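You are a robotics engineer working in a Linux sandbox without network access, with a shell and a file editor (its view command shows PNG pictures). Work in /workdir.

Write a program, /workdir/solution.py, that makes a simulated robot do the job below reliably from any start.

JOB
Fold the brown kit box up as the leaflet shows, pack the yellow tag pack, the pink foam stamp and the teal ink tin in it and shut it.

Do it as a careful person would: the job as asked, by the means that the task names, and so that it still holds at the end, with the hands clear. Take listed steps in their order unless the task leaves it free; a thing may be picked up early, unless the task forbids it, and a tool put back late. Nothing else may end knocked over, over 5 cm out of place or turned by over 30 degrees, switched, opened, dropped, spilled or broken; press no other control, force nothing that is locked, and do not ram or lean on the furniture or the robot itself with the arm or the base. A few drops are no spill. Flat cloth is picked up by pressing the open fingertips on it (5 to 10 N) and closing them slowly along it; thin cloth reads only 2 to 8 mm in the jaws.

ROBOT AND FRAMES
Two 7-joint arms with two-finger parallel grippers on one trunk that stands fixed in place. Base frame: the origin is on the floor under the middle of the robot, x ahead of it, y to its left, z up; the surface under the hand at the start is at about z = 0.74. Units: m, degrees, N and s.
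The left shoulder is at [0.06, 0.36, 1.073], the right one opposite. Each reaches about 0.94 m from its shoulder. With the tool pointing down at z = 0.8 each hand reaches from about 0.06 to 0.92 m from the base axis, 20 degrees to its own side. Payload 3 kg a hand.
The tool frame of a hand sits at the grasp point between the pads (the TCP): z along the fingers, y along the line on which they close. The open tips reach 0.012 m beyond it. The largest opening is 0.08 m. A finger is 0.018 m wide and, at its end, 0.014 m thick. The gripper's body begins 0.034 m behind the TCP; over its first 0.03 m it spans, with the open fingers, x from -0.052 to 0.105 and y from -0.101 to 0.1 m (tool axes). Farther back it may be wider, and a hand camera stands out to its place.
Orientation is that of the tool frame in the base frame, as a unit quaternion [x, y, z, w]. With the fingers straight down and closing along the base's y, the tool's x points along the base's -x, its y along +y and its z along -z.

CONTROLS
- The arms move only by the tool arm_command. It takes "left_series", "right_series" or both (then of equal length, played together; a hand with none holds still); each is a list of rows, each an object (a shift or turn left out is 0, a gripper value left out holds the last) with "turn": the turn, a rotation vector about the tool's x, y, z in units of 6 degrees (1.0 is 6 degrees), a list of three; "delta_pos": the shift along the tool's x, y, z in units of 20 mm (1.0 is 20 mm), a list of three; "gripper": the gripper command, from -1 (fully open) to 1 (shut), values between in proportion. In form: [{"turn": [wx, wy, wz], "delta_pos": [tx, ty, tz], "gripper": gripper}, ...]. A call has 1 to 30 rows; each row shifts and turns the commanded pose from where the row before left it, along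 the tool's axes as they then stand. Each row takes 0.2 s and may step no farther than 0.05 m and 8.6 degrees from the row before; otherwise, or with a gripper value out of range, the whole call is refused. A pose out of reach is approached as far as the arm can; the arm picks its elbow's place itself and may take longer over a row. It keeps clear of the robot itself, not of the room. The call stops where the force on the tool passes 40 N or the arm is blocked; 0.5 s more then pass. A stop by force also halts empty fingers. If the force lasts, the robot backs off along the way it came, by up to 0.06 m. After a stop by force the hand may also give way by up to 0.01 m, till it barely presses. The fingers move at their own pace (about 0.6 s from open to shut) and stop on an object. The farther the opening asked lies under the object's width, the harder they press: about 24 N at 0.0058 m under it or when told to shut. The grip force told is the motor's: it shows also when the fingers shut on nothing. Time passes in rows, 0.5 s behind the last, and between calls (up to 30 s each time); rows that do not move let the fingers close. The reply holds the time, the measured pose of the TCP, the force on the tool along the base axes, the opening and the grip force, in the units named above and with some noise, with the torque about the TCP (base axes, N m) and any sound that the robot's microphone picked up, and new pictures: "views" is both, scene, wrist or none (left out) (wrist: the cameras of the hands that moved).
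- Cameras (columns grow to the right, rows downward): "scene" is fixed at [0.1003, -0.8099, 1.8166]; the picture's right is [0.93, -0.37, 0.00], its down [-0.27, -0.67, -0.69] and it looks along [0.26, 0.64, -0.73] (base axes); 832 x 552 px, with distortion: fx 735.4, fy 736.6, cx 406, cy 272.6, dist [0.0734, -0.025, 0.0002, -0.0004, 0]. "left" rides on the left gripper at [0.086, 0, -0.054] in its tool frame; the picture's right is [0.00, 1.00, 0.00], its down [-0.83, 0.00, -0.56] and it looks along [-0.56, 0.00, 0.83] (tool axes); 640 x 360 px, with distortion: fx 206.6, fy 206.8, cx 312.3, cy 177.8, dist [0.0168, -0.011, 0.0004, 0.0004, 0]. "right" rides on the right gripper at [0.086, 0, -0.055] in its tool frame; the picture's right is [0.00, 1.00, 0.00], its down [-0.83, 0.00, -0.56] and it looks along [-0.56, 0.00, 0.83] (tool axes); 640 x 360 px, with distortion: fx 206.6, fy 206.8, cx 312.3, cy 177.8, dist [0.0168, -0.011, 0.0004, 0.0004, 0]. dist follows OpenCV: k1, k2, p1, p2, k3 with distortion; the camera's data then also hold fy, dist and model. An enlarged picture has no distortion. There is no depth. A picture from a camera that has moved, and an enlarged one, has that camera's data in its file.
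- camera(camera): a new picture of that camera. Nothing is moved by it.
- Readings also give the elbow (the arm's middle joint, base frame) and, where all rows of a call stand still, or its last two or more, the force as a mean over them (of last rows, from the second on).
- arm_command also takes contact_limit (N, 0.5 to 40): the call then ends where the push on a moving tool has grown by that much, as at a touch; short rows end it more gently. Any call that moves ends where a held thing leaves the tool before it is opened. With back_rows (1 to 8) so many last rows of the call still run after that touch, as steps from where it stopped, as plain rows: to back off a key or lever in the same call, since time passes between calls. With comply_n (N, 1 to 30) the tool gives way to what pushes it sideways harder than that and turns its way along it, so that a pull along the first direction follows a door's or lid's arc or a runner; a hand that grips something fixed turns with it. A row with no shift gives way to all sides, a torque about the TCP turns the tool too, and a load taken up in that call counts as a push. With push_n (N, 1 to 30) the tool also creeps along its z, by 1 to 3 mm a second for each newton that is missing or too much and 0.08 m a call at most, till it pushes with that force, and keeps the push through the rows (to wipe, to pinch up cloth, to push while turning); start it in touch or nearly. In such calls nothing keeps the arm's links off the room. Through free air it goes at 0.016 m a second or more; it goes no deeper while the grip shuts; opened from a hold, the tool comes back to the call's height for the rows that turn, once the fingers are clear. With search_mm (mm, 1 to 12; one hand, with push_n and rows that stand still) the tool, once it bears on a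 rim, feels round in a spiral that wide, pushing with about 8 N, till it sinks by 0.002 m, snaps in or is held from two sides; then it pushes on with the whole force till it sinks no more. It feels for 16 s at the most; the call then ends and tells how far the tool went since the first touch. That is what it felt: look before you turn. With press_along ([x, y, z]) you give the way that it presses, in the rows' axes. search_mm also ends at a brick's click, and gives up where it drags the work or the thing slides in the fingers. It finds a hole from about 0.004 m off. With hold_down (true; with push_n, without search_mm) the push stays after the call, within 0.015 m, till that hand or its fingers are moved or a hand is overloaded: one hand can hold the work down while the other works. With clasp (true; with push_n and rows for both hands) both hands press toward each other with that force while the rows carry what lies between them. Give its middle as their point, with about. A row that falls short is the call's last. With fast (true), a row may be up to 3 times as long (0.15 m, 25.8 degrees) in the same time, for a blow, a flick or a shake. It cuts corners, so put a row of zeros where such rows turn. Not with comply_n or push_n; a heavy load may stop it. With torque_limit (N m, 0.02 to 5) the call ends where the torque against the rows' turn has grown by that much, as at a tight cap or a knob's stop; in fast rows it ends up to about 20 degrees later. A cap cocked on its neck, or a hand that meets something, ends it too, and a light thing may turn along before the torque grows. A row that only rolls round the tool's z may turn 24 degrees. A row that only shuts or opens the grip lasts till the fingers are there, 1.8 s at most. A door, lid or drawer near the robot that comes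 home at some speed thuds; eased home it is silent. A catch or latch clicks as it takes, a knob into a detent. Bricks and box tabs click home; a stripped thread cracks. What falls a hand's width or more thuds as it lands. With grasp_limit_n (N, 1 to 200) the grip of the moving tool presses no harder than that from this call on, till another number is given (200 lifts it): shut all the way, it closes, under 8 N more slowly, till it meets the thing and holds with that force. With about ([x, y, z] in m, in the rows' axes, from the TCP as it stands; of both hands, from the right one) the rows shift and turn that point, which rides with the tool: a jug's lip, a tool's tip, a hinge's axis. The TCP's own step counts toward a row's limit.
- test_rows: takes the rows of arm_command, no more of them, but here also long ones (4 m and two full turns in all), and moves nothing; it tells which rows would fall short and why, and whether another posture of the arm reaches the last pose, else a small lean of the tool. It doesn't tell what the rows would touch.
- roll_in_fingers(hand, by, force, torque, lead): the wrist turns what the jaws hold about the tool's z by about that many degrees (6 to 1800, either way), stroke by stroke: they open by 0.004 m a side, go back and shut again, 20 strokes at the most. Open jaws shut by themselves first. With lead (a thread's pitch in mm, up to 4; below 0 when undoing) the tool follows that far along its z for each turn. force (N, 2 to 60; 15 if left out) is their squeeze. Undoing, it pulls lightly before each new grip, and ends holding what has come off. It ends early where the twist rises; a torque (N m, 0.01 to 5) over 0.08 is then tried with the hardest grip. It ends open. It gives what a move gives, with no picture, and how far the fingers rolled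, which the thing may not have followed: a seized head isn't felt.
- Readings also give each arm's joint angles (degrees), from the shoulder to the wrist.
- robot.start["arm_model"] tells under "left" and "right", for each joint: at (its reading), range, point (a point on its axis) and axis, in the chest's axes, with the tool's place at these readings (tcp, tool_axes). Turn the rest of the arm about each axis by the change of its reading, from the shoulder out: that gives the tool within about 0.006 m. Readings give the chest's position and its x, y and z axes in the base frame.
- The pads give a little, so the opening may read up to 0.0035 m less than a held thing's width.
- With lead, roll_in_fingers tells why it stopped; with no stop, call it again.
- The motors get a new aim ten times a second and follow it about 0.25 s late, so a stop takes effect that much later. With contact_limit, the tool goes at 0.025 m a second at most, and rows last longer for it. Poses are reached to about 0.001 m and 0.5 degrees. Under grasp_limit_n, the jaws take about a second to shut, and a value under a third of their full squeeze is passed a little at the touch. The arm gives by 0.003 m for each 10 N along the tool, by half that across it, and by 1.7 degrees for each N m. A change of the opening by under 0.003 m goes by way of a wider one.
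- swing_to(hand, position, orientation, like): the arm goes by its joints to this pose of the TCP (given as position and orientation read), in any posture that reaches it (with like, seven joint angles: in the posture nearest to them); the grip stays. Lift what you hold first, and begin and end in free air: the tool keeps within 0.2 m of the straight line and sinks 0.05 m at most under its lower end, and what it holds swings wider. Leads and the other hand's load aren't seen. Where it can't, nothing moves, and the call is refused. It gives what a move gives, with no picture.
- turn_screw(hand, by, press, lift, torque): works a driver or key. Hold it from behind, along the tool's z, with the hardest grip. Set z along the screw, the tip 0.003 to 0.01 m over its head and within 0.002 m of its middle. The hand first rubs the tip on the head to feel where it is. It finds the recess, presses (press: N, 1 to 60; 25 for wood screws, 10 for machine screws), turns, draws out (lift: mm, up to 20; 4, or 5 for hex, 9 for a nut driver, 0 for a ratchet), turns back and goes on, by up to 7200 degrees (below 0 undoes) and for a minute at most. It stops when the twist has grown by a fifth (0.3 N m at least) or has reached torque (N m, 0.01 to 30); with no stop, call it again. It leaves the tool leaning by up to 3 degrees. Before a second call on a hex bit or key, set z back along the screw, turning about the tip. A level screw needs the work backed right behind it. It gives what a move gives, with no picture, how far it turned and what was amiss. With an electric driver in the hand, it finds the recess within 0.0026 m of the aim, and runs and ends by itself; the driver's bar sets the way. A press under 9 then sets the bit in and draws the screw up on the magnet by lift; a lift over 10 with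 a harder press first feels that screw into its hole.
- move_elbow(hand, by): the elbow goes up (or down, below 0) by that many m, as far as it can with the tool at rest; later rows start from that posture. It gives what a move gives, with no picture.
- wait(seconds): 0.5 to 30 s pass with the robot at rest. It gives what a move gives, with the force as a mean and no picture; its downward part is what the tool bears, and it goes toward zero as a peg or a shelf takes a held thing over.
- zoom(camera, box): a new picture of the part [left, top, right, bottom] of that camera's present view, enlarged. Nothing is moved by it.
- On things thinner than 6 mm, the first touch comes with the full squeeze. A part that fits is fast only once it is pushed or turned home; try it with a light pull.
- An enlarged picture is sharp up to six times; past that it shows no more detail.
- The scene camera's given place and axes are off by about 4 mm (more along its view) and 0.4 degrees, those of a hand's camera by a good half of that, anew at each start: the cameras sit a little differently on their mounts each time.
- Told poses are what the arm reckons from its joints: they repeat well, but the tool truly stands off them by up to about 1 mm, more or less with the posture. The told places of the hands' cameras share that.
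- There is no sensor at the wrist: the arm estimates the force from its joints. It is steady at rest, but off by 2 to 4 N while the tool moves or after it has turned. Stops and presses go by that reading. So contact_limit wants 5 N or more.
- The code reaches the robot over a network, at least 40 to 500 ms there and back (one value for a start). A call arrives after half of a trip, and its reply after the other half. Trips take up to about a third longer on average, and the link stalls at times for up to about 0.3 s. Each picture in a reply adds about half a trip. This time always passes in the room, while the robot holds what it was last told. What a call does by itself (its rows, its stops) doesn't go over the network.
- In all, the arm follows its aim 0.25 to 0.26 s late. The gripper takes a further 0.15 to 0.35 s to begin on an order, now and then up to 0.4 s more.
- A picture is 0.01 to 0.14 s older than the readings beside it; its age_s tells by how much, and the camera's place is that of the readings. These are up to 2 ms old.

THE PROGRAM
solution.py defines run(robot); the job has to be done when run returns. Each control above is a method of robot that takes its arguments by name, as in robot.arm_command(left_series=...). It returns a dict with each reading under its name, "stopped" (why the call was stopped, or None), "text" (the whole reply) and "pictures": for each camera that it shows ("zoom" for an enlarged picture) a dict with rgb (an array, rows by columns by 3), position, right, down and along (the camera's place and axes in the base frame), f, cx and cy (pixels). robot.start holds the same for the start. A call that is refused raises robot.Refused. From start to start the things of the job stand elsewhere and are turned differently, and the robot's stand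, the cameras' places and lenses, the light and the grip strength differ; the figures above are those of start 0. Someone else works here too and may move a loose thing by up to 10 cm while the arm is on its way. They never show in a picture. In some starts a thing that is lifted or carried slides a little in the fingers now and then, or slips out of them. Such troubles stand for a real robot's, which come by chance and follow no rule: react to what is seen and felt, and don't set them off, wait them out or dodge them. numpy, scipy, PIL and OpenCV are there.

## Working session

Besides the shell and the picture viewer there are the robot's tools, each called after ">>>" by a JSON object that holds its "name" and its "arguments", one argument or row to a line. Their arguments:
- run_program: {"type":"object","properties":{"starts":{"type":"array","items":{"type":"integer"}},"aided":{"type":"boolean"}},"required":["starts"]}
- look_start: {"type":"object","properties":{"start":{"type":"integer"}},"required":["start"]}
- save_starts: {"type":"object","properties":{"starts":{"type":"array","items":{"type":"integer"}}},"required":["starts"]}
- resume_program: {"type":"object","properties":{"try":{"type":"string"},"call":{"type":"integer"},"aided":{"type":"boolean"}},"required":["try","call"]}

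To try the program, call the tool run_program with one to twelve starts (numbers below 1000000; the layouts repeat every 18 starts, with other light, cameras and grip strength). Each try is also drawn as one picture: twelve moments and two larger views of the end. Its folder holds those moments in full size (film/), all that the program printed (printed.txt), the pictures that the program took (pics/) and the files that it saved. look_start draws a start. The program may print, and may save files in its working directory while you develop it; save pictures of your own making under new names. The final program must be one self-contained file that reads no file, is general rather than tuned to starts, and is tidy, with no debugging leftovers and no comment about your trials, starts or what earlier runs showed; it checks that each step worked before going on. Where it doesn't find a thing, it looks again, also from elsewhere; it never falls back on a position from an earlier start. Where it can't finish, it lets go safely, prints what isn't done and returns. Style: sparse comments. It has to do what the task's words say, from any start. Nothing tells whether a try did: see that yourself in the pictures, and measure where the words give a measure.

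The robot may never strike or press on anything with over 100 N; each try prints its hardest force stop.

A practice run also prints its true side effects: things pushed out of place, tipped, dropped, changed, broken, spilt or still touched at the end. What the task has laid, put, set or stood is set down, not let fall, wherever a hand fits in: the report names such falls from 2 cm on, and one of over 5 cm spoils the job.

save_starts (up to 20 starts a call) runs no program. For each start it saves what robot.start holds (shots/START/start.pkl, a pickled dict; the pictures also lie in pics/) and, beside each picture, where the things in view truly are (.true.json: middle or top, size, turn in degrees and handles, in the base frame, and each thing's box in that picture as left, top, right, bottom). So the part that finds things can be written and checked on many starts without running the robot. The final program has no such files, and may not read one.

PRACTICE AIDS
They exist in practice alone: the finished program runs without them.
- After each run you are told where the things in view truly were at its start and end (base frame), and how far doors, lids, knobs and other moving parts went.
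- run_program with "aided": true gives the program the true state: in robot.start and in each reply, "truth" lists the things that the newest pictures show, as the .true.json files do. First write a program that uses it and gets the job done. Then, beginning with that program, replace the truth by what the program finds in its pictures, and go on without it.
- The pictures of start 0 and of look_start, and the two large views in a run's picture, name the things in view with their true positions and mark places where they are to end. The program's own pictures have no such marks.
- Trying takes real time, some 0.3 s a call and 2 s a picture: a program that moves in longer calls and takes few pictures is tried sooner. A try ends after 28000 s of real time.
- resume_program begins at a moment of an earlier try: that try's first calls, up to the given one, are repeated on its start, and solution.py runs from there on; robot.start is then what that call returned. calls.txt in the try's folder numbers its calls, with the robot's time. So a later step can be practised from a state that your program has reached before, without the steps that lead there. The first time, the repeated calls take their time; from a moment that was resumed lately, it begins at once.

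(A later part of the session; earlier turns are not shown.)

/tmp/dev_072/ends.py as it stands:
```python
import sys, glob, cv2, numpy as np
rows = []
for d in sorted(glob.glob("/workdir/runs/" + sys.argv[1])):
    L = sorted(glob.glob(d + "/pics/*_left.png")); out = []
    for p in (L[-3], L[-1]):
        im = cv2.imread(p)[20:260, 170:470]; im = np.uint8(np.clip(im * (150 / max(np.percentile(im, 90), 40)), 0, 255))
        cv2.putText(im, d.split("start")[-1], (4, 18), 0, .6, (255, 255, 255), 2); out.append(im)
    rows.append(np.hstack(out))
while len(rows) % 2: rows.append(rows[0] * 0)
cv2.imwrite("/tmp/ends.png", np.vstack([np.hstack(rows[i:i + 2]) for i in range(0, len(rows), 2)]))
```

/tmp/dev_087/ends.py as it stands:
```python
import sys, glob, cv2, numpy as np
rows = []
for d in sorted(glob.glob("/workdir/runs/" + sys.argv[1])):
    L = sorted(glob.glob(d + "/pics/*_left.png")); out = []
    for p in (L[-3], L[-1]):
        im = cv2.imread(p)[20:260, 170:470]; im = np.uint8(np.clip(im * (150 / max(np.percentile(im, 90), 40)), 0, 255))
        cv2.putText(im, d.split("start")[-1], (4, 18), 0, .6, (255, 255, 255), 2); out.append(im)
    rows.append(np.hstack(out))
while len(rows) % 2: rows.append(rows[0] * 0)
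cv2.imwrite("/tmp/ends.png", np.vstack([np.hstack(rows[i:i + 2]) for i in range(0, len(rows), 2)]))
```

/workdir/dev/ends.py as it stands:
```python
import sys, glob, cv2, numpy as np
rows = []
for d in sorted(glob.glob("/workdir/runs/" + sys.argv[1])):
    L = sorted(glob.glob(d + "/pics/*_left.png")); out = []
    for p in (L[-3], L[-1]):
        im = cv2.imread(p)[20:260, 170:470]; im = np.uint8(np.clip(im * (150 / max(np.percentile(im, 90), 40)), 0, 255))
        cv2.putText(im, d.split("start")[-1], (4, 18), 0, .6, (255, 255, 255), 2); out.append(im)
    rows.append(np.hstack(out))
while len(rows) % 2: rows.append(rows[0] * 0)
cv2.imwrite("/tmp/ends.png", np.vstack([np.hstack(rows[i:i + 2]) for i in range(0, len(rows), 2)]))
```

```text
truly, parts that move: brown kit box left side turns from 90 (shut) to 0 (open) degrees: 0 at the start, 0 to 146.8 on the way, 89.6 at the end; brown kit box left back ear turns from 90 (shut) to 0 (open) degrees: 0 at the start, -27.9 to 158.5 on the way, 91.8 at the end; brown kit box back wall turns from 90 (shut) to 0 (open) degrees: -0 at the start, -5.2 to 90.5 on the way, 90.5 at the end; brown kit box left lid wing turns from 90 (shut) to 0 (open) degrees: 0 at the start, 0 to 112.2 on the way, 88 at the end; brown kit box left front ear turns from 90 (shut) to 0 (open) degrees: -0 at the start, -27.9 to 141 on the way, 89.6 at the end; brown kit box lid turns from 90 (shut) to 0 (open) degrees: 0 at the start, -3 to 91.9 on the way, 91.9 at the end; brown kit box front wall turns from 90 (shut) to 0 (open) degrees: -0 at the start, -0.1 to 90.6 on the way, 89.5 at the end; brown kit box right side turns from 90 (shut) to 0 (open) degrees: 0 at the start, -4.8 to 148.5 on the way, 90 at the end
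The box is folded, packed and shut.

start 321: the program ran to its end; ended at 598 s after 326 calls; force stops 0; side effects: none; picture: runs/087_start321/film.png
truly, at the start (base frame, m): brown kit box middle [0.628, -0.027, 0.747], turned -171.0 degrees; yellow tag pack middle [0.704, 0.322, 0.755], turned -138.0 degrees; brown kit box inside top [0.628, -0.029, 0.749], turned -171.0 degrees; pink foam stamp middle [0.527, 0.199, 0.756], turned -180.0 degrees; teal ink tin middle [0.69, 0.22, 0.756], turned -160.0 degrees; brown kit box right back ear middle [0.528, -0.152, 0.747], turned to 0.0 degrees (shut 90.0, open 0.0); brown kit box right side middle [0.511, -0.046, 0.747], turned to 0.0 degrees (shut 90.0, open 0.0); brown kit box back wall middle [0.645, -0.134, 0.747], turned to -0.0 degrees (shut 90.0, open 0.0); brown kit box right lid wing middle [0.555, -0.256, 0.747], turned to 0.0 degrees (shut 90.0, open 0.0); brown kit box right front ear middle [0.495, 0.061, 0.747], turned to -0.0 degrees (shut 90.0, open 0.0); brown kit box lid middle [0.661, -0.236, 0.747], turned to 0.0 degrees (shut 90.0, open 0.0); brown kit box front wall middle [0.611, 0.08, 0.747], turned to -0.0 degrees (shut 90.0, open 0.0); black work board middle [0.72, -0.035, 0.743], turned -81.0 degrees; brown kit box inner wall middle [0.602, 0.138, 0.747], turned to -0.0 degrees (shut 90.0, open 0.0); brown kit box wall top middle [0.606, 0.109, 0.747], turned to -0.0 degrees (shut 90.0, open 0.0); brown kit box left back ear middle [0.761, -0.115, 0.747], turned to 0.0 degrees (shut 90.0, open 0.0)
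truly, at the end (base frame, m): brown kit box wall top middle [0.561, 0.006, 0.801], turned to 82.2 degrees (shut 90.0, open 0.0); brown kit box front wall middle [0.561, 0.009, 0.774], turned to 89.5 degrees (shut 90.0, open 0.0); brown kit box inner wall middle [0.562, 0.002, 0.775], turned to 97.0 degrees (shut 90.0, open 0.0); brown kit box lid middle [0.569, -0.077, 0.797], turned to 91.9 degrees (shut 90.0, open 0.0); brown kit box right side middle [0.478, -0.082, 0.774], turned to 89.9 degrees (shut 90.0, open 0.0); brown kit box left side middle [0.66, -0.064, 0.774], turned to 89.7 degrees (shut 90.0, open 0.0); brown kit box back wall middle [0.577, -0.154, 0.774], turned to 90.5 degrees (shut 90.0, open 0.0); black work board middle [0.72, -0.035, 0.743], turned -81.0 degrees; leaflet middle [0.89, -0.008, 0.879], turned -81.0 degrees
truly, parts that move: brown kit box right back ear turns from 90 (shut) to 0 (open) degrees: 0 at the start, -32.6 to 156.7 on the way, 90.5 at the end; brown kit box right side turns from 90 (shut) to 0 (open) degrees: 0 at the start, -4 to 148 on the way, 89.9 at the end; brown kit box back wall turns from 90 (shut) to 0 (open) degrees: -0 at the start, -5.4 to 90.5 on the way, 90.5 at the end; brown kit box right lid wing turns from 90 (shut) to 0 (open) degrees: 0 at the start, -5.4 to 111.6 on the way, 88.1 at the end; brown kit box right front ear turns from 90 (shut) to 0 (open) degrees: -0 at the start, -32.7 to 149.6 on the way, 89.6 at the end; brown kit box lid turns from 90 (shut) to 0 (open) degrees: 0 at the start, -3.1 to 91.9 on the way, 91.9 at the end; brown kit box front wall turns from 90 (shut) to 0 (open) degrees: -0 at the start, -0 to 90.6 on the way, 89.5 at the end; brown kit box inner wall turns from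 90 (shut) to 0 (open) degrees: -0 at the start, -0 to 109.6 on the way, 97 at the end
The box is folded, packed and shut.

start 323: the program ran to its end; ended at 574 s after 333 calls; force stops 0; side effects: none; picture: runs/087_start323/film.png
truly, at the start (base frame, m): brown kit box middle [0.57, -0.037, 0.747], turned 179.0 degrees; yellow tag pack middle [0.658, 0.339, 0.755], turned 58.0 degrees; brown kit box inside top [0.57, -0.039, 0.749], turned 179.0 degrees; pink foam stamp middle [0.559, 0.211, 0.756], turned 84.0 degrees; teal ink tin middle [0.681, 0.226, 0.756], turned 119.0 degrees; brown kit box right side middle [0.452, -0.036, 0.747], turned to 0.0 degrees (shut 90.0, open 0.0); brown kit box right back ear middle [0.45, -0.143, 0.747], turned to 0.0 degrees (shut 90.0, open 0.0); brown kit box back wall middle [0.568, -0.146, 0.747], turned to -0.0 degrees (shut 90.0, open 0.0); brown kit box right front ear middle [0.453, 0.072, 0.747], turned to -0.0 degrees (shut 90.0, open 0.0); brown kit box right lid wing middle [0.46, -0.251, 0.747], turned to 0.0 degrees (shut 90.0, open 0.0); brown kit box front wall middle [0.571, 0.071, 0.747], turned to -0.0 degrees (shut 90.0, open 0.0); black work board middle [0.659, -0.06, 0.743], turned -91.0 degrees; brown kit box lid middle [0.567, -0.249, 0.747], turned to 0.0 degrees (shut 90.0, open 0.0); brown kit box wall top middle [0.571, 0.101, 0.747], turned to -0.0 degrees (shut 90.0, open 0.0); brown kit box left side middle [0.688, -0.039, 0.747], turned to 0.0 degrees (shut 90.0, open 0.0); brown kit box left back ear middle [0.686, -0.146, 0.747], turned to 0.0 degrees (shut 90.0, open 0.0)
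truly, at the end (base frame, m): brown kit box wall top middle [0.546, 0.008, 0.801], turned to 84.2 degrees (shut 90.0, open 0.0); brown kit box front wall middle [0.545, 0.011, 0.774], turned to 89.5 degrees (shut 90.0, open 0.0); brown kit box inner wall middle [0.546, 0.004, 0.775], turned to 95.0 degrees (shut 90.0, open 0.0); brown kit box lid flap middle [0.546, 0.0, 0.772], turned to 91.9 degrees (shut 90.0, open 0.0); brown kit box lid middle [0.553, -0.075, 0.797], turned to 92.0 degrees (shut 90.0, open 0.0); brown kit box right lid wing middle [0.466, -0.081, 0.777], turned to 88.1 degrees (shut 90.0, open 0.0); brown kit box right side middle [0.462, -0.079, 0.774], turned to 89.9 degrees (shut 90.0, open 0.0); brown kit box left side middle [0.644, -0.061, 0.774], turned to 89.9 degrees (shut 90.0, open 0.0); black work board middle [0.66, -0.06, 0.743], turned -91.0 degrees; brown kit box back wall middle [0.561, -0.151, 0.774], turned to 90.5 degrees (shut 90.0, open 0.0); leaflet middle [0.832, -0.062, 0.879], turned -91.0 degrees
truly, parts that move: brown kit box right side turns from 90 (shut) to 0 (open) degrees: 0 at the start, -5.7 to 147.1 on the way, 89.9 at the end; brown kit box right back ear turns from 90 (shut) to 0 (open) degrees: 0 at the start, -28.5 to 159.6 on the way, 92.2 at the end; brown kit box back wall turns from 90 (shut) to 0 (open) degrees: -0 at the start, -5.3 to 90.5 on the way, 90.5 at the end; brown kit box right front ear turns from 90 (shut) to 0 (open) degrees: -0 at the start, -28.6 to 148.7 on the way, 89.6 at the end; brown kit box right lid wing turns from 90 (shut) to 0 (open) degrees: 0 at the start, -6 to 113.4 on the way, 88.1 at the end; brown kit box front wall turns from 90 (shut) to 0 (open) degrees: -0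 at the start, -0 to 90.6 on the way, 89.5 at the end; brown kit box lid turns from 90 (shut) to 0 (open) degrees: 0 at the start, -3.2 to 92 on the way, 92 at the end; brown kit box wall top turns from 90 (shut) to 0 (open) degrees: -0 at the start, -0.1 to 97.5 on the way, 84.2 at the end
The box is folded, packed and shut.
```

```bash
cd /workdir; cmp solution.py /tmp/final_v3.py && echo same; wc -l solution.py; cd dev; python3 ends.py '087_*'; ls -la /tmp/ends.png
```

```text
same
1508 solution.py
-rw-r--r-- 1 agent agent 2503463 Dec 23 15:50 /tmp/ends.png
```

View /tmp/ends.png

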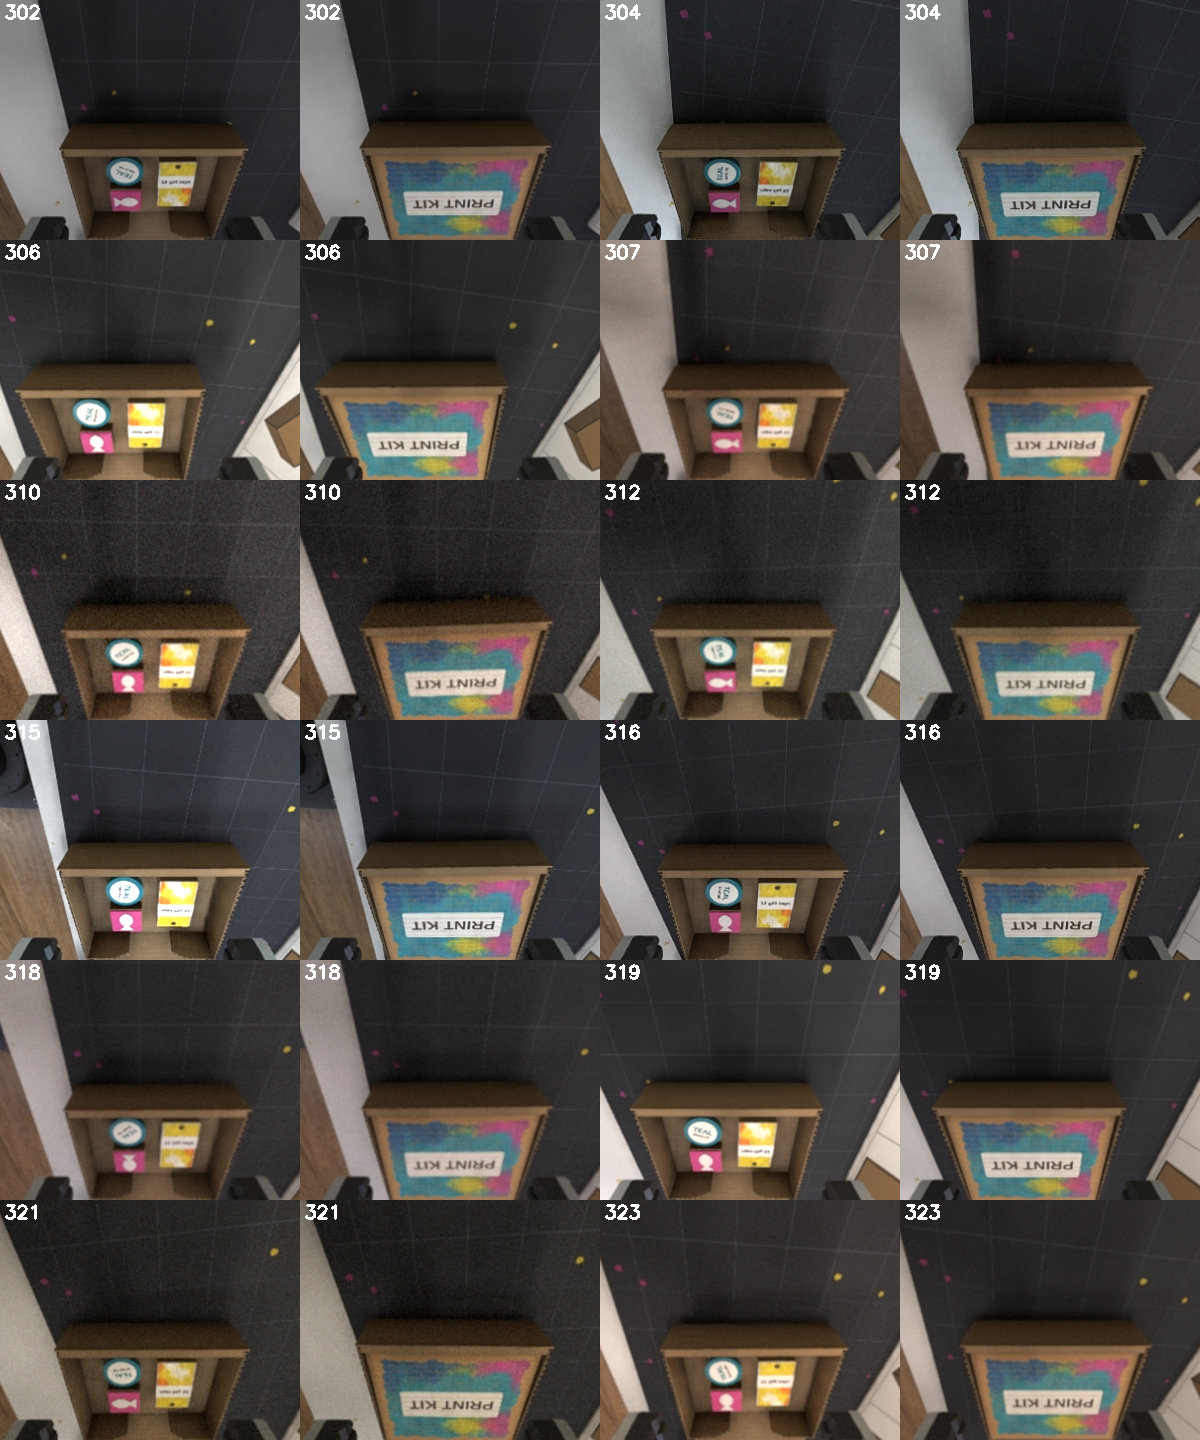

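```bash
cd /workdir/dev; cat ends.py; ls /workdir; ls /workdir/tries 2>/dev/null | tail -20
```

```text
import sys, glob, cv2, numpy as np
rows = []
for d in sorted(glob.glob("/workdir/runs/" + sys.argv[1])):
    L = sorted(glob.glob(d + "/pics/*_left.png")); out = []
    for p in (L[-3], L[-1]):
        im = cv2.imread(p)[20:260, 170:470]; im = np.uint8(np.clip(im * (150 / max(np.percentile(im, 90), 40)), 0, 255))
        cv2.putText(im, d.split("start")[-1], (4, 18), 0, .6, (255, 255, 255), 2); out.append(im)
    rows.append(np.hstack(out))
while len(rows) % 2: rows.append(rows[0] * 0)
cv2.imwrite("/tmp/ends.png", np.vstack([np.hstack(rows[i:i + 2]) for i in range(0, len(rows), 2)]))
__pycache__
dev
pics
runs
shots
solution.py
start0
```

>>> {"name": "run_program", "arguments": {
  "starts": [326,327,329,331,332,335]
}}

```text
start 326: the program ran to its end; ended at 601 s after 349 calls; force stops 0; side effects: none; picture: runs/088_start326/film.png
truly, at the start (base frame, m): brown kit box middle [0.521, -0.045, 0.747], turned 180.0 degrees; yellow tag pack middle [0.678, 0.225, 0.755], turned 147.0 degrees; brown kit box inside top [0.521, -0.047, 0.749], turned 180.0 degrees; pink foam stamp middle [0.391, 0.297, 0.756], turned -85.0 degrees; teal ink tin middle [0.472, 0.339, 0.756], turned -29.0 degrees; leaflet middle [0.782, -0.067, 0.879], turned -90.0 degrees; brown kit box left back ear middle [0.638, -0.153, 0.747], turned to 0.0 degrees (shut 90.0, open 0.0); brown kit box left side middle [0.639, -0.045, 0.747], turned to 0.0 degrees (shut 90.0, open 0.0); black work board middle [0.611, -0.067, 0.743], turned -90.0 degrees; brown kit box inner wall middle [0.521, 0.123, 0.747], turned to -0.0 degrees (shut 90.0, open 0.0); brown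 kit box back wall middle [0.52, -0.153, 0.747], turned to -0.0 degrees (shut 90.0, open 0.0); brown kit box wall top middle [0.521, 0.093, 0.747], turned to -0.0 degrees (shut 90.0, open 0.0); brown kit box left lid wing middle [0.627, -0.26, 0.747], turned to 0.0 degrees (shut 90.0, open 0.0); brown kit box left front ear middle [0.639, 0.062, 0.747], turned to -0.0 degrees (shut 90.0, open 0.0); brown kit box front wall middle [0.521, 0.063, 0.747], turned to -0.0 degrees (shut 90.0, open 0.0); brown kit box right front ear middle [0.403, 0.063, 0.747], turned to -0.0 degrees (shut 90.0, open 0.0)
truly, at the end (base frame, m): brown kit box wall top middle [0.507, 0.007, 0.801], turned to 83.8 degrees (shut 90.0, open 0.0); brown kit box front wall middle [0.506, 0.01, 0.774], turned to 89.5 degrees (shut 90.0, open 0.0); brown kit box inner wall middle [0.507, 0.003, 0.775], turned to 95.4 degrees (shut 90.0, open 0.0); brown kit box lid middle [0.513, -0.076, 0.797], turned to 92.0 degrees (shut 90.0, open 0.0); brown kit box left lid wing middle [0.601, -0.066, 0.777], turned to 88.0 degrees (shut 90.0, open 0.0); brown kit box left side middle [0.604, -0.064, 0.774], turned to 89.6 degrees (shut 90.0, open 0.0); brown kit box right side middle [0.422, -0.079, 0.774], turned to 89.9 degrees (shut 90.0, open 0.0); black work board middle [0.611, -0.067, 0.743], turned -90.0 degrees; brown kit box back wall middle [0.52, -0.153, 0.774], turned to 90.5 degrees (shut 90.0, open 0.0); leaflet middle [0.783, -0.067, 0.879], turned -90.0 degrees
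truly, parts that move: brown kit box left back ear turns from 90 (shut) to 0 (open) degrees: 0 at the start, -27.4 to 158.7 on the way, 91.1 at the end; brown kit box left side turns from 90 (shut) to 0 (open) degrees: 0 at the start, 0 to 146.2 on the way, 89.6 at the end; brown kit box inner wall turns from 90 (shut) to 0 (open) degrees: -0 at the start, -0 to 109.6 on the way, 95.4 at the end; brown kit box back wall turns from 90 (shut) to 0 (open) degrees: -0 at the start, -5.4 to 90.5 on the way, 90.5 at the end; brown kit box wall top turns from 90 (shut) to 0 (open) degrees: -0 at the start, -0.1 to 97.6 on the way, 83.8 at the end; brown kit box left lid wing turns from 90 (shut) to 0 (open) degrees: 0 at the start, -0.1 to 111.1 on the way, 88 at the end; brown kit box left front ear turns from 90 (shut) to 0 (open) degrees: -0 at the start, -27.5 to 142.5 on the way, 89.6 at the end; brown kit box front wall turns from 90 (shut) to 0 (open) degrees: -0 at the start, -0 to 90.6 on the way, 89.5 at the end
The box is folded, packed and shut.

start 327: the program ran to its end; ended at 607 s after 320 calls; force stops 0; side effects: none; picture: runs/088_start327/film.png
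truly, at the start (base frame, m): brown kit box middle [0.609, -0.033, 0.747], turned -177.0 degrees; yellow tag pack middle [0.66, 0.284, 0.755], turned 99.0 degrees; brown kit box inside top [0.609, -0.035, 0.749], turned -177.0 degrees; pink foam stamp middle [0.553, 0.217, 0.756], turned -99.0 degrees; teal ink tin middle [0.542, 0.294, 0.756], turned -83.0 degrees; brown kit box back wall middle [0.614, -0.142, 0.747], turned to -0.0 degrees (shut 90.0, open 0.0); brown kit box right back ear middle [0.496, -0.147, 0.747], turned to 0.0 degrees (shut 90.0, open 0.0); brown kit box lid middle [0.619, -0.244, 0.747], turned to 0.0 degrees (shut 90.0, open 0.0); black work board middle [0.7, -0.051, 0.743], turned -87.0 degrees; brown kit box left back ear middle [0.732, -0.135, 0.747], turned to 0.0 degrees (shut 90.0, open 0.0); brown kit box right side middle [0.491, -0.039, 0.747], turned to 0.0 degrees (shut 90.0, open 0.0); brown kit box left side middle [0.727, -0.028, 0.747], turned to 0.0 degrees (shut 90.0, open 0.0); brown kit box right lid wing middle [0.512, -0.253, 0.747], turned to 0.0 degrees (shut 90.0, open 0.0); leaflet middle [0.871, -0.042, 0.879], turned -87.0 degrees; brown kit box left lid wing middle [0.727, -0.243, 0.747], turned to 0.0 degrees (shut 90.0, open 0.0); brown kit box front wall middle [0.604, 0.075, 0.747], turned to -0.0 degrees (shut 90.0, open 0.0)
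truly, at the end (base frame, m): brown kit box wall top middle [0.555, 0.005, 0.801], turned to 82.3 degrees (shut 90.0, open 0.0); brown kit box front wall middle [0.554, 0.009, 0.774], turned to 89.5 degrees (shut 90.0, open 0.0); brown kit box inner wall middle [0.555, 0.001, 0.775], turned to 96.9 degrees (shut 90.0, open 0.0); brown kit box lid middle [0.562, -0.077, 0.797], turned to 92.0 degrees (shut 90.0, open 0.0); brown kit box right side middle [0.471, -0.081, 0.774], turned to 89.9 degrees (shut 90.0, open 0.0); brown kit box left side middle [0.653, -0.065, 0.774], turned to 89.8 degrees (shut 90.0, open 0.0); brown kit box back wall middle [0.569, -0.154, 0.774], turned to 90.5 degrees (shut 90.0, open 0.0); black work board middle [0.7, -0.051, 0.743], turned -87.0 degrees; leaflet middle [0.872, -0.042, 0.879], turned -87.0 degrees; yellow t-shirt middle [0.701, -0.738, 0.773], its own corners (two of the hem, then the upper outer ends) [[0.791, -0.708, 0.75], [0.709, -0.701, 0.741], [0.63, -0.669, 0.745], [0.738, -0.824, 0.741]], the middle of its top edge [0.621, -0.777, 0.754], 20% lying open
truly, parts that move: brown kit box back wall turns from 90 (shut) to 0 (open) degrees: -0 at the start, -5.5 to 90.5 on the way, 90.5 at the end; brown kit box right back ear turns from 90 (shut) to 0 (open) degrees: 0 at the start, -31.3 to 158 on the way, 91.4 at the end; brown kit box lid turns from 90 (shut) to 0 (open) degrees: 0 at the start, -3.4 to 92 on the way, 92 at the end; brown kit box left back ear turns from 90 (shut) to 0 (open) degrees: 0 at the start, -27.9 to 159 on the way, 91.7 at the end; brown kit box right side turns from 90 (shut) to 0 (open) degrees: 0 at the start, -4.8 to 147.7 on the way, 89.9 at the end; brown kit box left side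 turns from 90 (shut) to 0 (open) degrees: 0 at the start, 0 to 146.8 on the way, 89.8 at the end; brown kit box right lid wing turns from 90 (shut) to 0 (open) degrees: 0 at the start, -6.5 to 112 on the way, 88.1 at the end; brown kit box left lid wing turns from 90 (shut) to 0 (open) degrees: 0 at the start, 0 to 112.5 on the way, 88.1 at the end
The box is folded, packed and shut.

start 329: the program ran to its end; ended at 570 s after 331 calls; force stops 0; side effects: none; picture: runs/088_start329/film.png
truly, at the start (base frame, m): brown kit box middle [0.581, -0.086, 0.747], turned -174.0 degrees; yellow tag pack middle [0.633, 0.232, 0.755], turned 80.0 degrees; brown kit box inside top [0.581, -0.088, 0.749], turned -174.0 degrees; pink foam stamp middle [0.498, 0.208, 0.756], turned 28.0 degrees; teal ink tin middle [0.476, 0.356, 0.754], turned -83.0 degrees; brown kit box back wall middle [0.592, -0.194, 0.747], turned to -0.0 degrees (shut 90.0, open 0.0); brown kit box right back ear middle [0.475, -0.205, 0.747], turned to 0.0 degrees (shut 90.0, open 0.0); brown kit box right side middle [0.463, -0.098, 0.747], turned to 0.0 degrees (shut 90.0, open 0.0); black work board middle [0.673, -0.098, 0.743], turned -84.0 degrees; brown kit box left back ear middle [0.709, -0.18, 0.747], turned to 0.0 degrees (shut 90.0, open 0.0); brown kit box left side middle [0.698, -0.073, 0.747], turned to 0.0 degrees (shut 90.0, open 0.0); brown kit box lid middle [0.603, -0.296, 0.747], turned to 0.0 degrees (shut 90.0, open 0.0); brown kit box front wall middle [0.569, 0.022, 0.747], turned to -0.0 degrees (shut 90.0, open 0.0); leaflet middle [0.843, -0.08, 0.879], turned -84.0 degrees; brown kit box right lid wing middle [0.497, -0.311, 0.747],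 turned to 0.0 degrees (shut 90.0, open 0.0); brown kit box right front ear middle [0.452, 0.009, 0.747], turned to -0.0 degrees (shut 90.0, open 0.0)
truly, at the end (base frame, m): brown kit box wall top middle [0.543, 0.005, 0.801], turned to 86.0 degrees (shut 90.0, open 0.0); brown kit box front wall middle [0.543, 0.008, 0.774], turned to 89.5 degrees (shut 90.0, open 0.0); brown kit box inner wall middle [0.543, 0.001, 0.775], turned to 93.3 degrees (shut 90.0, open 0.0); brown kit box lid middle [0.55, -0.078, 0.798], turned to 91.6 degrees (shut 90.0, open 0.0); brown kit box right lid wing middle [0.462, -0.083, 0.777], turned to 88.1 degrees (shut 90.0, open 0.0); brown kit box right side middle [0.458, -0.081, 0.774], turned to 89.9 degrees (shut 90.0, open 0.0); brown kit box left side middle [0.641, -0.066, 0.774], turned to 89.8 degrees (shut 90.0, open 0.0); brown kit box back wall middle [0.556, -0.154, 0.774], turned to 90.5 degrees (shut 90.0, open 0.0); black work board middle [0.673, -0.098, 0.743], turned -84.0 degrees; leaflet middle [0.844, -0.08, 0.879], turned -84.0 degrees
truly, parts that move: brown kit box back wall turns from 90 (shut) to 0 (open) degrees: -0 at the start, -5.1 to 90.5 on the way, 90.5 at the end; brown kit box right back ear turns from 90 (shut) to 0 (open) degrees: 0 at the start, -37.9 to 157.8 on the way, 91 at the end; brown kit box right side turns from 90 (shut) to 0 (open) degrees: 0 at the start, -4.5 to 149.3 on the way, 89.9 at the end; brown kit box left back ear turns from 90 (shut) to 0 (open) degrees: 0 at the start, -27.9 to 160.6 on the way, 92.2 at the end; brown kit box left side turns from 90 (shut) to 0 (open) degrees: 0 at the start, 0 to 146.8 on the way, 89.8 at the end; brown kit box lid turns from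 90 (shut) to 0 (open) degrees: 0 at the start, -3.2 to 91.6 on the way, 91.6 at the end; brown kit box front wall turns from 90 (shut) to 0 (open) degrees: -0 at the start, -0 to 90.6 on the way, 89.5 at the end; brown kit box right lid wing turns from 90 (shut) to 0 (open) degrees: 0 at the start, -5.7 to 111.7 on the way, 88.1 at the end
The box is folded, packed and shut.

start 331: the program ran to its end; ended at 571 s after 336 calls; force stops 0; side effects: none; picture: runs/088_start331/film.png
truly, at the start (base frame, m): brown kit box middle [0.548, 0.038, 0.747], turned 174.0 degrees; yellow tag pack middle [0.679, 0.364, 0.755], turned 26.0 degrees; brown kit box inside top [0.548, 0.036, 0.749], turned 174.0 degrees; pink foam stamp middle [0.484, 0.346, 0.756], turned -72.0 degrees; teal ink tin middle [0.612, 0.276, 0.756], turned 67.0 degrees; brown kit box right back ear middle [0.419, -0.057, 0.747], turned to 0.0 degrees (shut 90.0, open 0.0); brown kit box right lid wing middle [0.419, -0.164, 0.747], turned to 0.0 degrees (shut 90.0, open 0.0); brown kit box right side middle [0.43, 0.05, 0.747], turned to 0.0 degrees (shut 90.0, open 0.0); brown kit box back wall middle [0.537, -0.07, 0.747], turned to -0.0 degrees (shut 90.0, open 0.0); brown kit box lid middle [0.526, -0.172, 0.747], turned to 0.0 degrees (shut 90.0, open 0.0); brown kit box inner wall middle [0.565, 0.205, 0.747], turned to -0.0 degrees (shut 90.0, open 0.0); brown kit box right front ear middle [0.442, 0.157, 0.747], turned to -0.0 degrees (shut 90.0, open 0.0); brown kit box wall top middle [0.562, 0.175, 0.747], turned to -0.0 degrees (shut 90.0, open 0.0); brown kit box lid flap middle [0.516, -0.27, 0.747], turned to 0.0 degrees (shut 90.0, open 0.0); black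 work board middle [0.635, 0.007, 0.743], turned -96.0 degrees; brown kit box left back ear middle [0.654, -0.081, 0.747], turned to 0.0 degrees (shut 90.0, open 0.0)
truly, at the end (base frame, m): brown kit box wall top middle [0.49, 0.005, 0.801], turned to 83.4 degrees (shut 90.0, open 0.0); brown kit box front wall middle [0.489, 0.008, 0.774], turned to 89.5 degrees (shut 90.0, open 0.0); brown kit box inner wall middle [0.49, 0.001, 0.775], turned to 95.7 degrees (shut 90.0, open 0.0); brown kit box lid middle [0.498, -0.078, 0.798], turned to 91.6 degrees (shut 90.0, open 0.0); brown kit box left lid wing middle [0.585, -0.067, 0.777], turned to 88.1 degrees (shut 90.0, open 0.0); brown kit box left side middle [0.588, -0.065, 0.774], turned to 89.9 degrees (shut 90.0, open 0.0); black work board middle [0.636, 0.007, 0.743], turned -96.0 degrees; brown kit box right lid wing middle [0.41, -0.083, 0.777], turned to 88.1 degrees (shut 90.0, open 0.0); brown kit box right side middle [0.406, -0.082, 0.774], turned to 89.9 degrees (shut 90.0, open 0.0); brown kit box back wall middle [0.505, -0.154, 0.774], turned to 90.5 degrees (shut 90.0, open 0.0); leaflet middle [0.806, -0.011, 0.879], turned -96.0 degrees
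truly, parts that move: brown kit box right back ear turns from 90 (shut) to 0 (open) degrees: 0 at the start, -31.5 to 156.8 on the way, 90.4 at the end; brown kit box right lid wing turns from 90 (shut) to 0 (open) degrees: 0 at the start, -1.7 to 112.6 on the way, 88.1 at the end; brown kit box right side turns from 90 (shut) to 0 (open) degrees: 0 at the start, -3.6 to 147.8 on the way, 89.9 at the end; brown kit box back wall turns from 90 (shut) to 0 (open) degrees: -0 at the start, -5.3 to 90.5 on the way, 90.5 at the end; brown kit box lid turns from 90 (shut) to 0 (open) degrees: 0 at the start, -3.2 to 91.6 on the way, 91.6 at the end; brown kit box inner wall turns from 90 (shut) to 0 (open) degrees: -0 at the start, -0 to 108.8 on the way, 95.7 at the end; brown kit box right front ear turns from 90 (shut) to 0 (open) degrees: -0 at the start, -31.5 to 149.1 on the way, 89.6 at the end; brown kit box wall top turns from 90 (shut) to 0 (open) degrees: -0 at the start, -0.1 to 97.5 on the way, 83.4 at the end
The box is folded, packed and shut.

start 332: the program ran to its end; ended at 721 s after 359 calls; force stops 0; side effects: none; picture: runs/088_start332/film.png
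truly, at the start (base frame, m): brown kit box middle [0.654, -0.009, 0.747], turned -170.0 degrees; yellow tag pack middle [0.696, 0.382, 0.755], turned -174.0 degrees; brown kit box inside top [0.654, -0.011, 0.749], turned -170.0 degrees; pink foam stamp middle [0.467, 0.268, 0.756], turned -74.0 degrees; teal ink tin middle [0.473, 0.146, 0.756], turned -2.0 degrees; brown kit box right side middle [0.538, -0.029, 0.747], turned to 0.0 degrees (shut 90.0, open 0.0); brown kit box right back ear middle [0.556, -0.135, 0.747], turned to 0.0 degrees (shut 90.0, open 0.0); brown kit box right front ear middle [0.52, 0.077, 0.747], turned to -0.0 degrees (shut 90.0, open 0.0); brown kit box back wall middle [0.672, -0.116, 0.747], turned to -0.0 degrees (shut 90.0, open 0.0); brown kit box right lid wing middle [0.584, -0.239, 0.747], turned to 0.0 degrees (shut 90.0, open 0.0); brown kit box front wall middle [0.636, 0.098, 0.747], turned to -0.0 degrees (shut 90.0, open 0.0); brown kit box wall top middle [0.631, 0.127, 0.747], turned to -0.0 degrees (shut 90.0, open 0.0); brown kit box inner wall middle [0.626, 0.156, 0.747], turned to -0.0 degrees (shut 90.0, open 0.0); brown kit box lid middle [0.689, -0.217, 0.747], turned to 0.0 degrees (shut 90.0, open 0.0); black work board middle [0.746, -0.016, 0.743], turned -80.0 degrees; brown kit box left side middle [0.771, 0.011, 0.747], turned to 0.0 degrees (shut 90.0, open 0.0)
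truly, at the end (base frame, m): brown kit box wall top middle [0.595, 0.004, 0.801], turned to 82.0 degrees (shut 90.0, open 0.0); brown kit box front wall middle [0.595, 0.007, 0.774], turned to 89.5 degrees (shut 90.0, open 0.0); brown kit box inner wall middle [0.595, 0.0, 0.775], turned to 97.1 degrees (shut 90.0, open 0.0); brown kit box lid middle [0.601, -0.079, 0.797], turned to 92.0 degrees (shut 90.0, open 0.0); brown kit box right lid wing middle [0.514, -0.083, 0.777], turned to 88.1 degrees (shut 90.0, open 0.0); brown kit box right side middle [0.51, -0.081, 0.774], turned to 90.0 degrees (shut 90.0, open 0.0); brown kit box left side middle [0.692, -0.067, 0.774], turned to 89.9 degrees (shut 90.0, open 0.0); brown kit box back wall middle [0.607, -0.155, 0.774], turned to 90.5 degrees (shut 90.0, open 0.0); black work board middle [0.747, -0.016, 0.743], turned -80.0 degrees; leaflet middle [0.916, 0.013, 0.879], turned -80.0 degrees; yellow t-shirt middle [0.751, -0.689, 0.773], its own corners (two of the hem, then the upper outer ends) [[0.841, -0.658, 0.75], [0.759, -0.651, 0.741], [0.68, -0.619, 0.745], [0.787, -0.775, 0.741]], the middle of its top edge [0.67, -0.727, 0.754], 20% lying open
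truly, parts that move: brown kit box right side turns from 90 (shut) to 0 (open) degrees: 0 at the start, -4.1 to 147.1 on the way, 90 at the end; brown kit box right back ear turns from 90 (shut) to 0 (open) degrees: 0 at the start, -28.5 to 157.5 on the way, 91.2 at the end; brown kit box right front ear turns from 90 (shut) to 0 (open) degrees: -0 at the start, -28.6 to 148 on the way, 89.6 at the end; brown kit box back wall turns from 90 (shut) to 0 (open) degrees: -0 at the start, -5.6 to 90.5 on the way, 90.5 at the end; brown kit box right lid wing turns from 90 (shut) to 0 (open) degrees: 0 at the start, -5.3 to 111 on the way, 88.1 at the end; brown kit box front wall turns from 90 (shut) to 0 (open) degrees: -0 at the start, -0 to 90.6 on the way, 89.5 at the end; brown kit box wall top turns from 90 (shut) to 0 (open) degrees: -0 at the start, -0.1 to 97.8 on the way, 82 at the end; brown kit box inner wall turns from 90 (shut) to 0 (open) degrees: -0 at the start, -0 to 110.2 on the way, 97.1 at the end
The box is folded, packed and shut.

start 335: the program ran to its end; ended at 605 s after 357 calls; force stops 0; side effects: none; picture: runs/088_start335/film.png
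truly, at the start (base frame, m): brown kit box middle [0.598, -0.098, 0.747], turned -175.0 degrees; yellow tag pack middle [0.485, 0.178, 0.755], turned -28.0 degrees; brown kit box inside top [0.598, -0.099, 0.749], turned -175.0 degrees; pink foam stamp middle [0.724, 0.192, 0.756], turned -90.0 degrees; teal ink tin middle [0.61, 0.147, 0.756], turned 97.0 degrees; brown kit box back wall middle [0.607, -0.205, 0.747], turned to -0.0 degrees (shut 90.0, open 0.0); brown kit box left back ear middle [0.725, -0.195, 0.747], turned to 0.0 degrees (shut 90.0, open 0.0); black work board middle [0.69, -0.112, 0.743], turned -85.0 degrees; leaflet middle [0.861, -0.097, 0.879], turned -85.0 degrees; brown kit box left side middle [0.716, -0.088, 0.747], turned to 0.0 degrees (shut 90.0, open 0.0); brown kit box lid middle [0.616, -0.308, 0.747], turned to 0.0 degrees (shut 90.0, open 0.0); brown kit box right back ear middle [0.49, -0.215, 0.747], turned to 0.0 degrees (shut 90.0, open 0.0); brown kit box left lid wing middle [0.723, -0.303, 0.747], turned to 0.0 degrees (shut 90.0, open 0.0); brown kit box right side middle [0.481, -0.107, 0.747], turned to 0.0 degrees (shut 90.0, open 0.0); brown kit box front wall middle [0.589, 0.01, 0.747], turned to -0.0 degrees (shut 90.0, open 0.0); brown kit box right lid wing middle [0.509, -0.32, 0.747], turned to 0.0 degrees (shut 90.0, open 0.0)
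truly, at the end (base frame, m): brown kit box wall top middle [0.554, 0.007, 0.801], turned to 82.3 degrees (shut 90.0, open 0.0); brown kit box front wall middle [0.553, 0.011, 0.774], turned to 89.5 degrees (shut 90.0, open 0.0); brown kit box inner wall middle [0.554, 0.004, 0.775], turned to 96.8 degrees (shut 90.0, open 0.0); brown kit box lid middle [0.561, -0.075, 0.798], turned to 91.6 degrees (shut 90.0, open 0.0); brown kit box right side middle [0.469, -0.079, 0.774], turned to 90.0 degrees (shut 90.0, open 0.0); brown kit box left side middle [0.652, -0.063, 0.774], turned to 89.8 degrees (shut 90.0, open 0.0); brown kit box back wall middle [0.568, -0.152, 0.774], turned to 90.5 degrees (shut 90.0, open 0.0); black work board middle [0.69, -0.112, 0.743], turned -85.0 degrees; leaflet middle [0.861, -0.098, 0.879], turned -85.0 degrees
truly, parts that move: brown kit box back wall turns from 90 (shut) to 0 (open) degrees: -0 at the start, -5.3 to 90.5 on the way, 90.5 at the end; brown kit box left back ear turns from 90 (shut) to 0 (open) degrees: 0 at the start, -27.9 to 161.8 on the way, 94 at the end; brown kit box left side turns from 90 (shut) to 0 (open) degrees: 0 at the start, 0 to 146.8 on the way, 89.8 at the end; brown kit box lid turns from 90 (shut) to 0 (open) degrees: 0 at the start, -3.1 to 91.6 on the way, 91.6 at the end; brown kit box right back ear turns from 90 (shut) to 0 (open) degrees: 0 at the start, -31.2 to 157.3 on the way, 90.8 at the end; brown kit box left lid wing turns from 90 (shut) to 0 (open) degrees: 0 at the start, 0 to 111.9 on the way, 88.1 at the end; brown kit box right side turns from 90 (shut) to 0 (open) degrees: 0 at the start, -4.6 to 147.7 on the way, 90 at the end; brown kit box front wall turns from 90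 (shut) to 0 (open) degrees: -0 at the start, -0 to 90.6 on the way, 89.5 at the end
The box is folded, packed and shut.
```

```bash
cd /workdir; cmp solution.py /tmp/final_v3.py && echo same; cd dev; python3 ends.py '088_*'; ls -la /tmp/ends.png; for d in /workdir/runs/087_* /workdir/runs/088_*; do echo "$(basename $d): $(cat $d/printed.txt | tr '\n' '|' | cut -c1-200)"; done; echo; grep -n -i -E "truth|open\(|imwrite|pickle|debug|TODO|start [0-9]" /workdir/solution.py | head; grep -c "#" /workdir/solution.py; grep -n "^import\|^from" /workdir/solution.py
```

```text
same
-rw-r--r-- 1 agent agent 1279321 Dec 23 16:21 /tmp/ends.png
087_start302: The box is folded, packed and shut.|
087_start304: The box is folded, packed and shut.|
087_start306: The box is folded, packed and shut.|
087_start307: The box is folded, packed and shut.|
087_start310: The box is folded, packed and shut.|
087_start312: The box is folded, packed and shut.|
087_start315: The box is folded, packed and shut.|
087_start316: The box is folded, packed and shut.|
087_start318: The box is folded, packed and shut.|
087_start319: The box is folded, packed and shut.|
087_start321: The box is folded, packed and shut.|
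087_start323: The box is folded, packed and shut.|
088_start326: The box is folded, packed and shut.|
088_start327: The box is folded, packed and shut.|
088_start329: The box is folded, packed and shut.|
088_start331: The box is folded, packed and shut.|
088_start332: The box is folded, packed and shut.|
088_start335: The box is folded, packed and shut.|

1475:        def is_open():
1480:            if is_open():
1487:        self.crease("shut", act, lambda: is_open() and self.lid_station(0.025)(), {"back wall": 82, "lid": 85, "far wing": 60, "near wing": 60},
24
6:from collections import namedtuple
7:from contextlib import suppress
8:from itertools import product
10:import cv2
11:import numpy as np
12:from scipy.optimize import least_squares
13:from scipy.spatial.transform import Rotation
14:from scipy.stats import theilslopes
```

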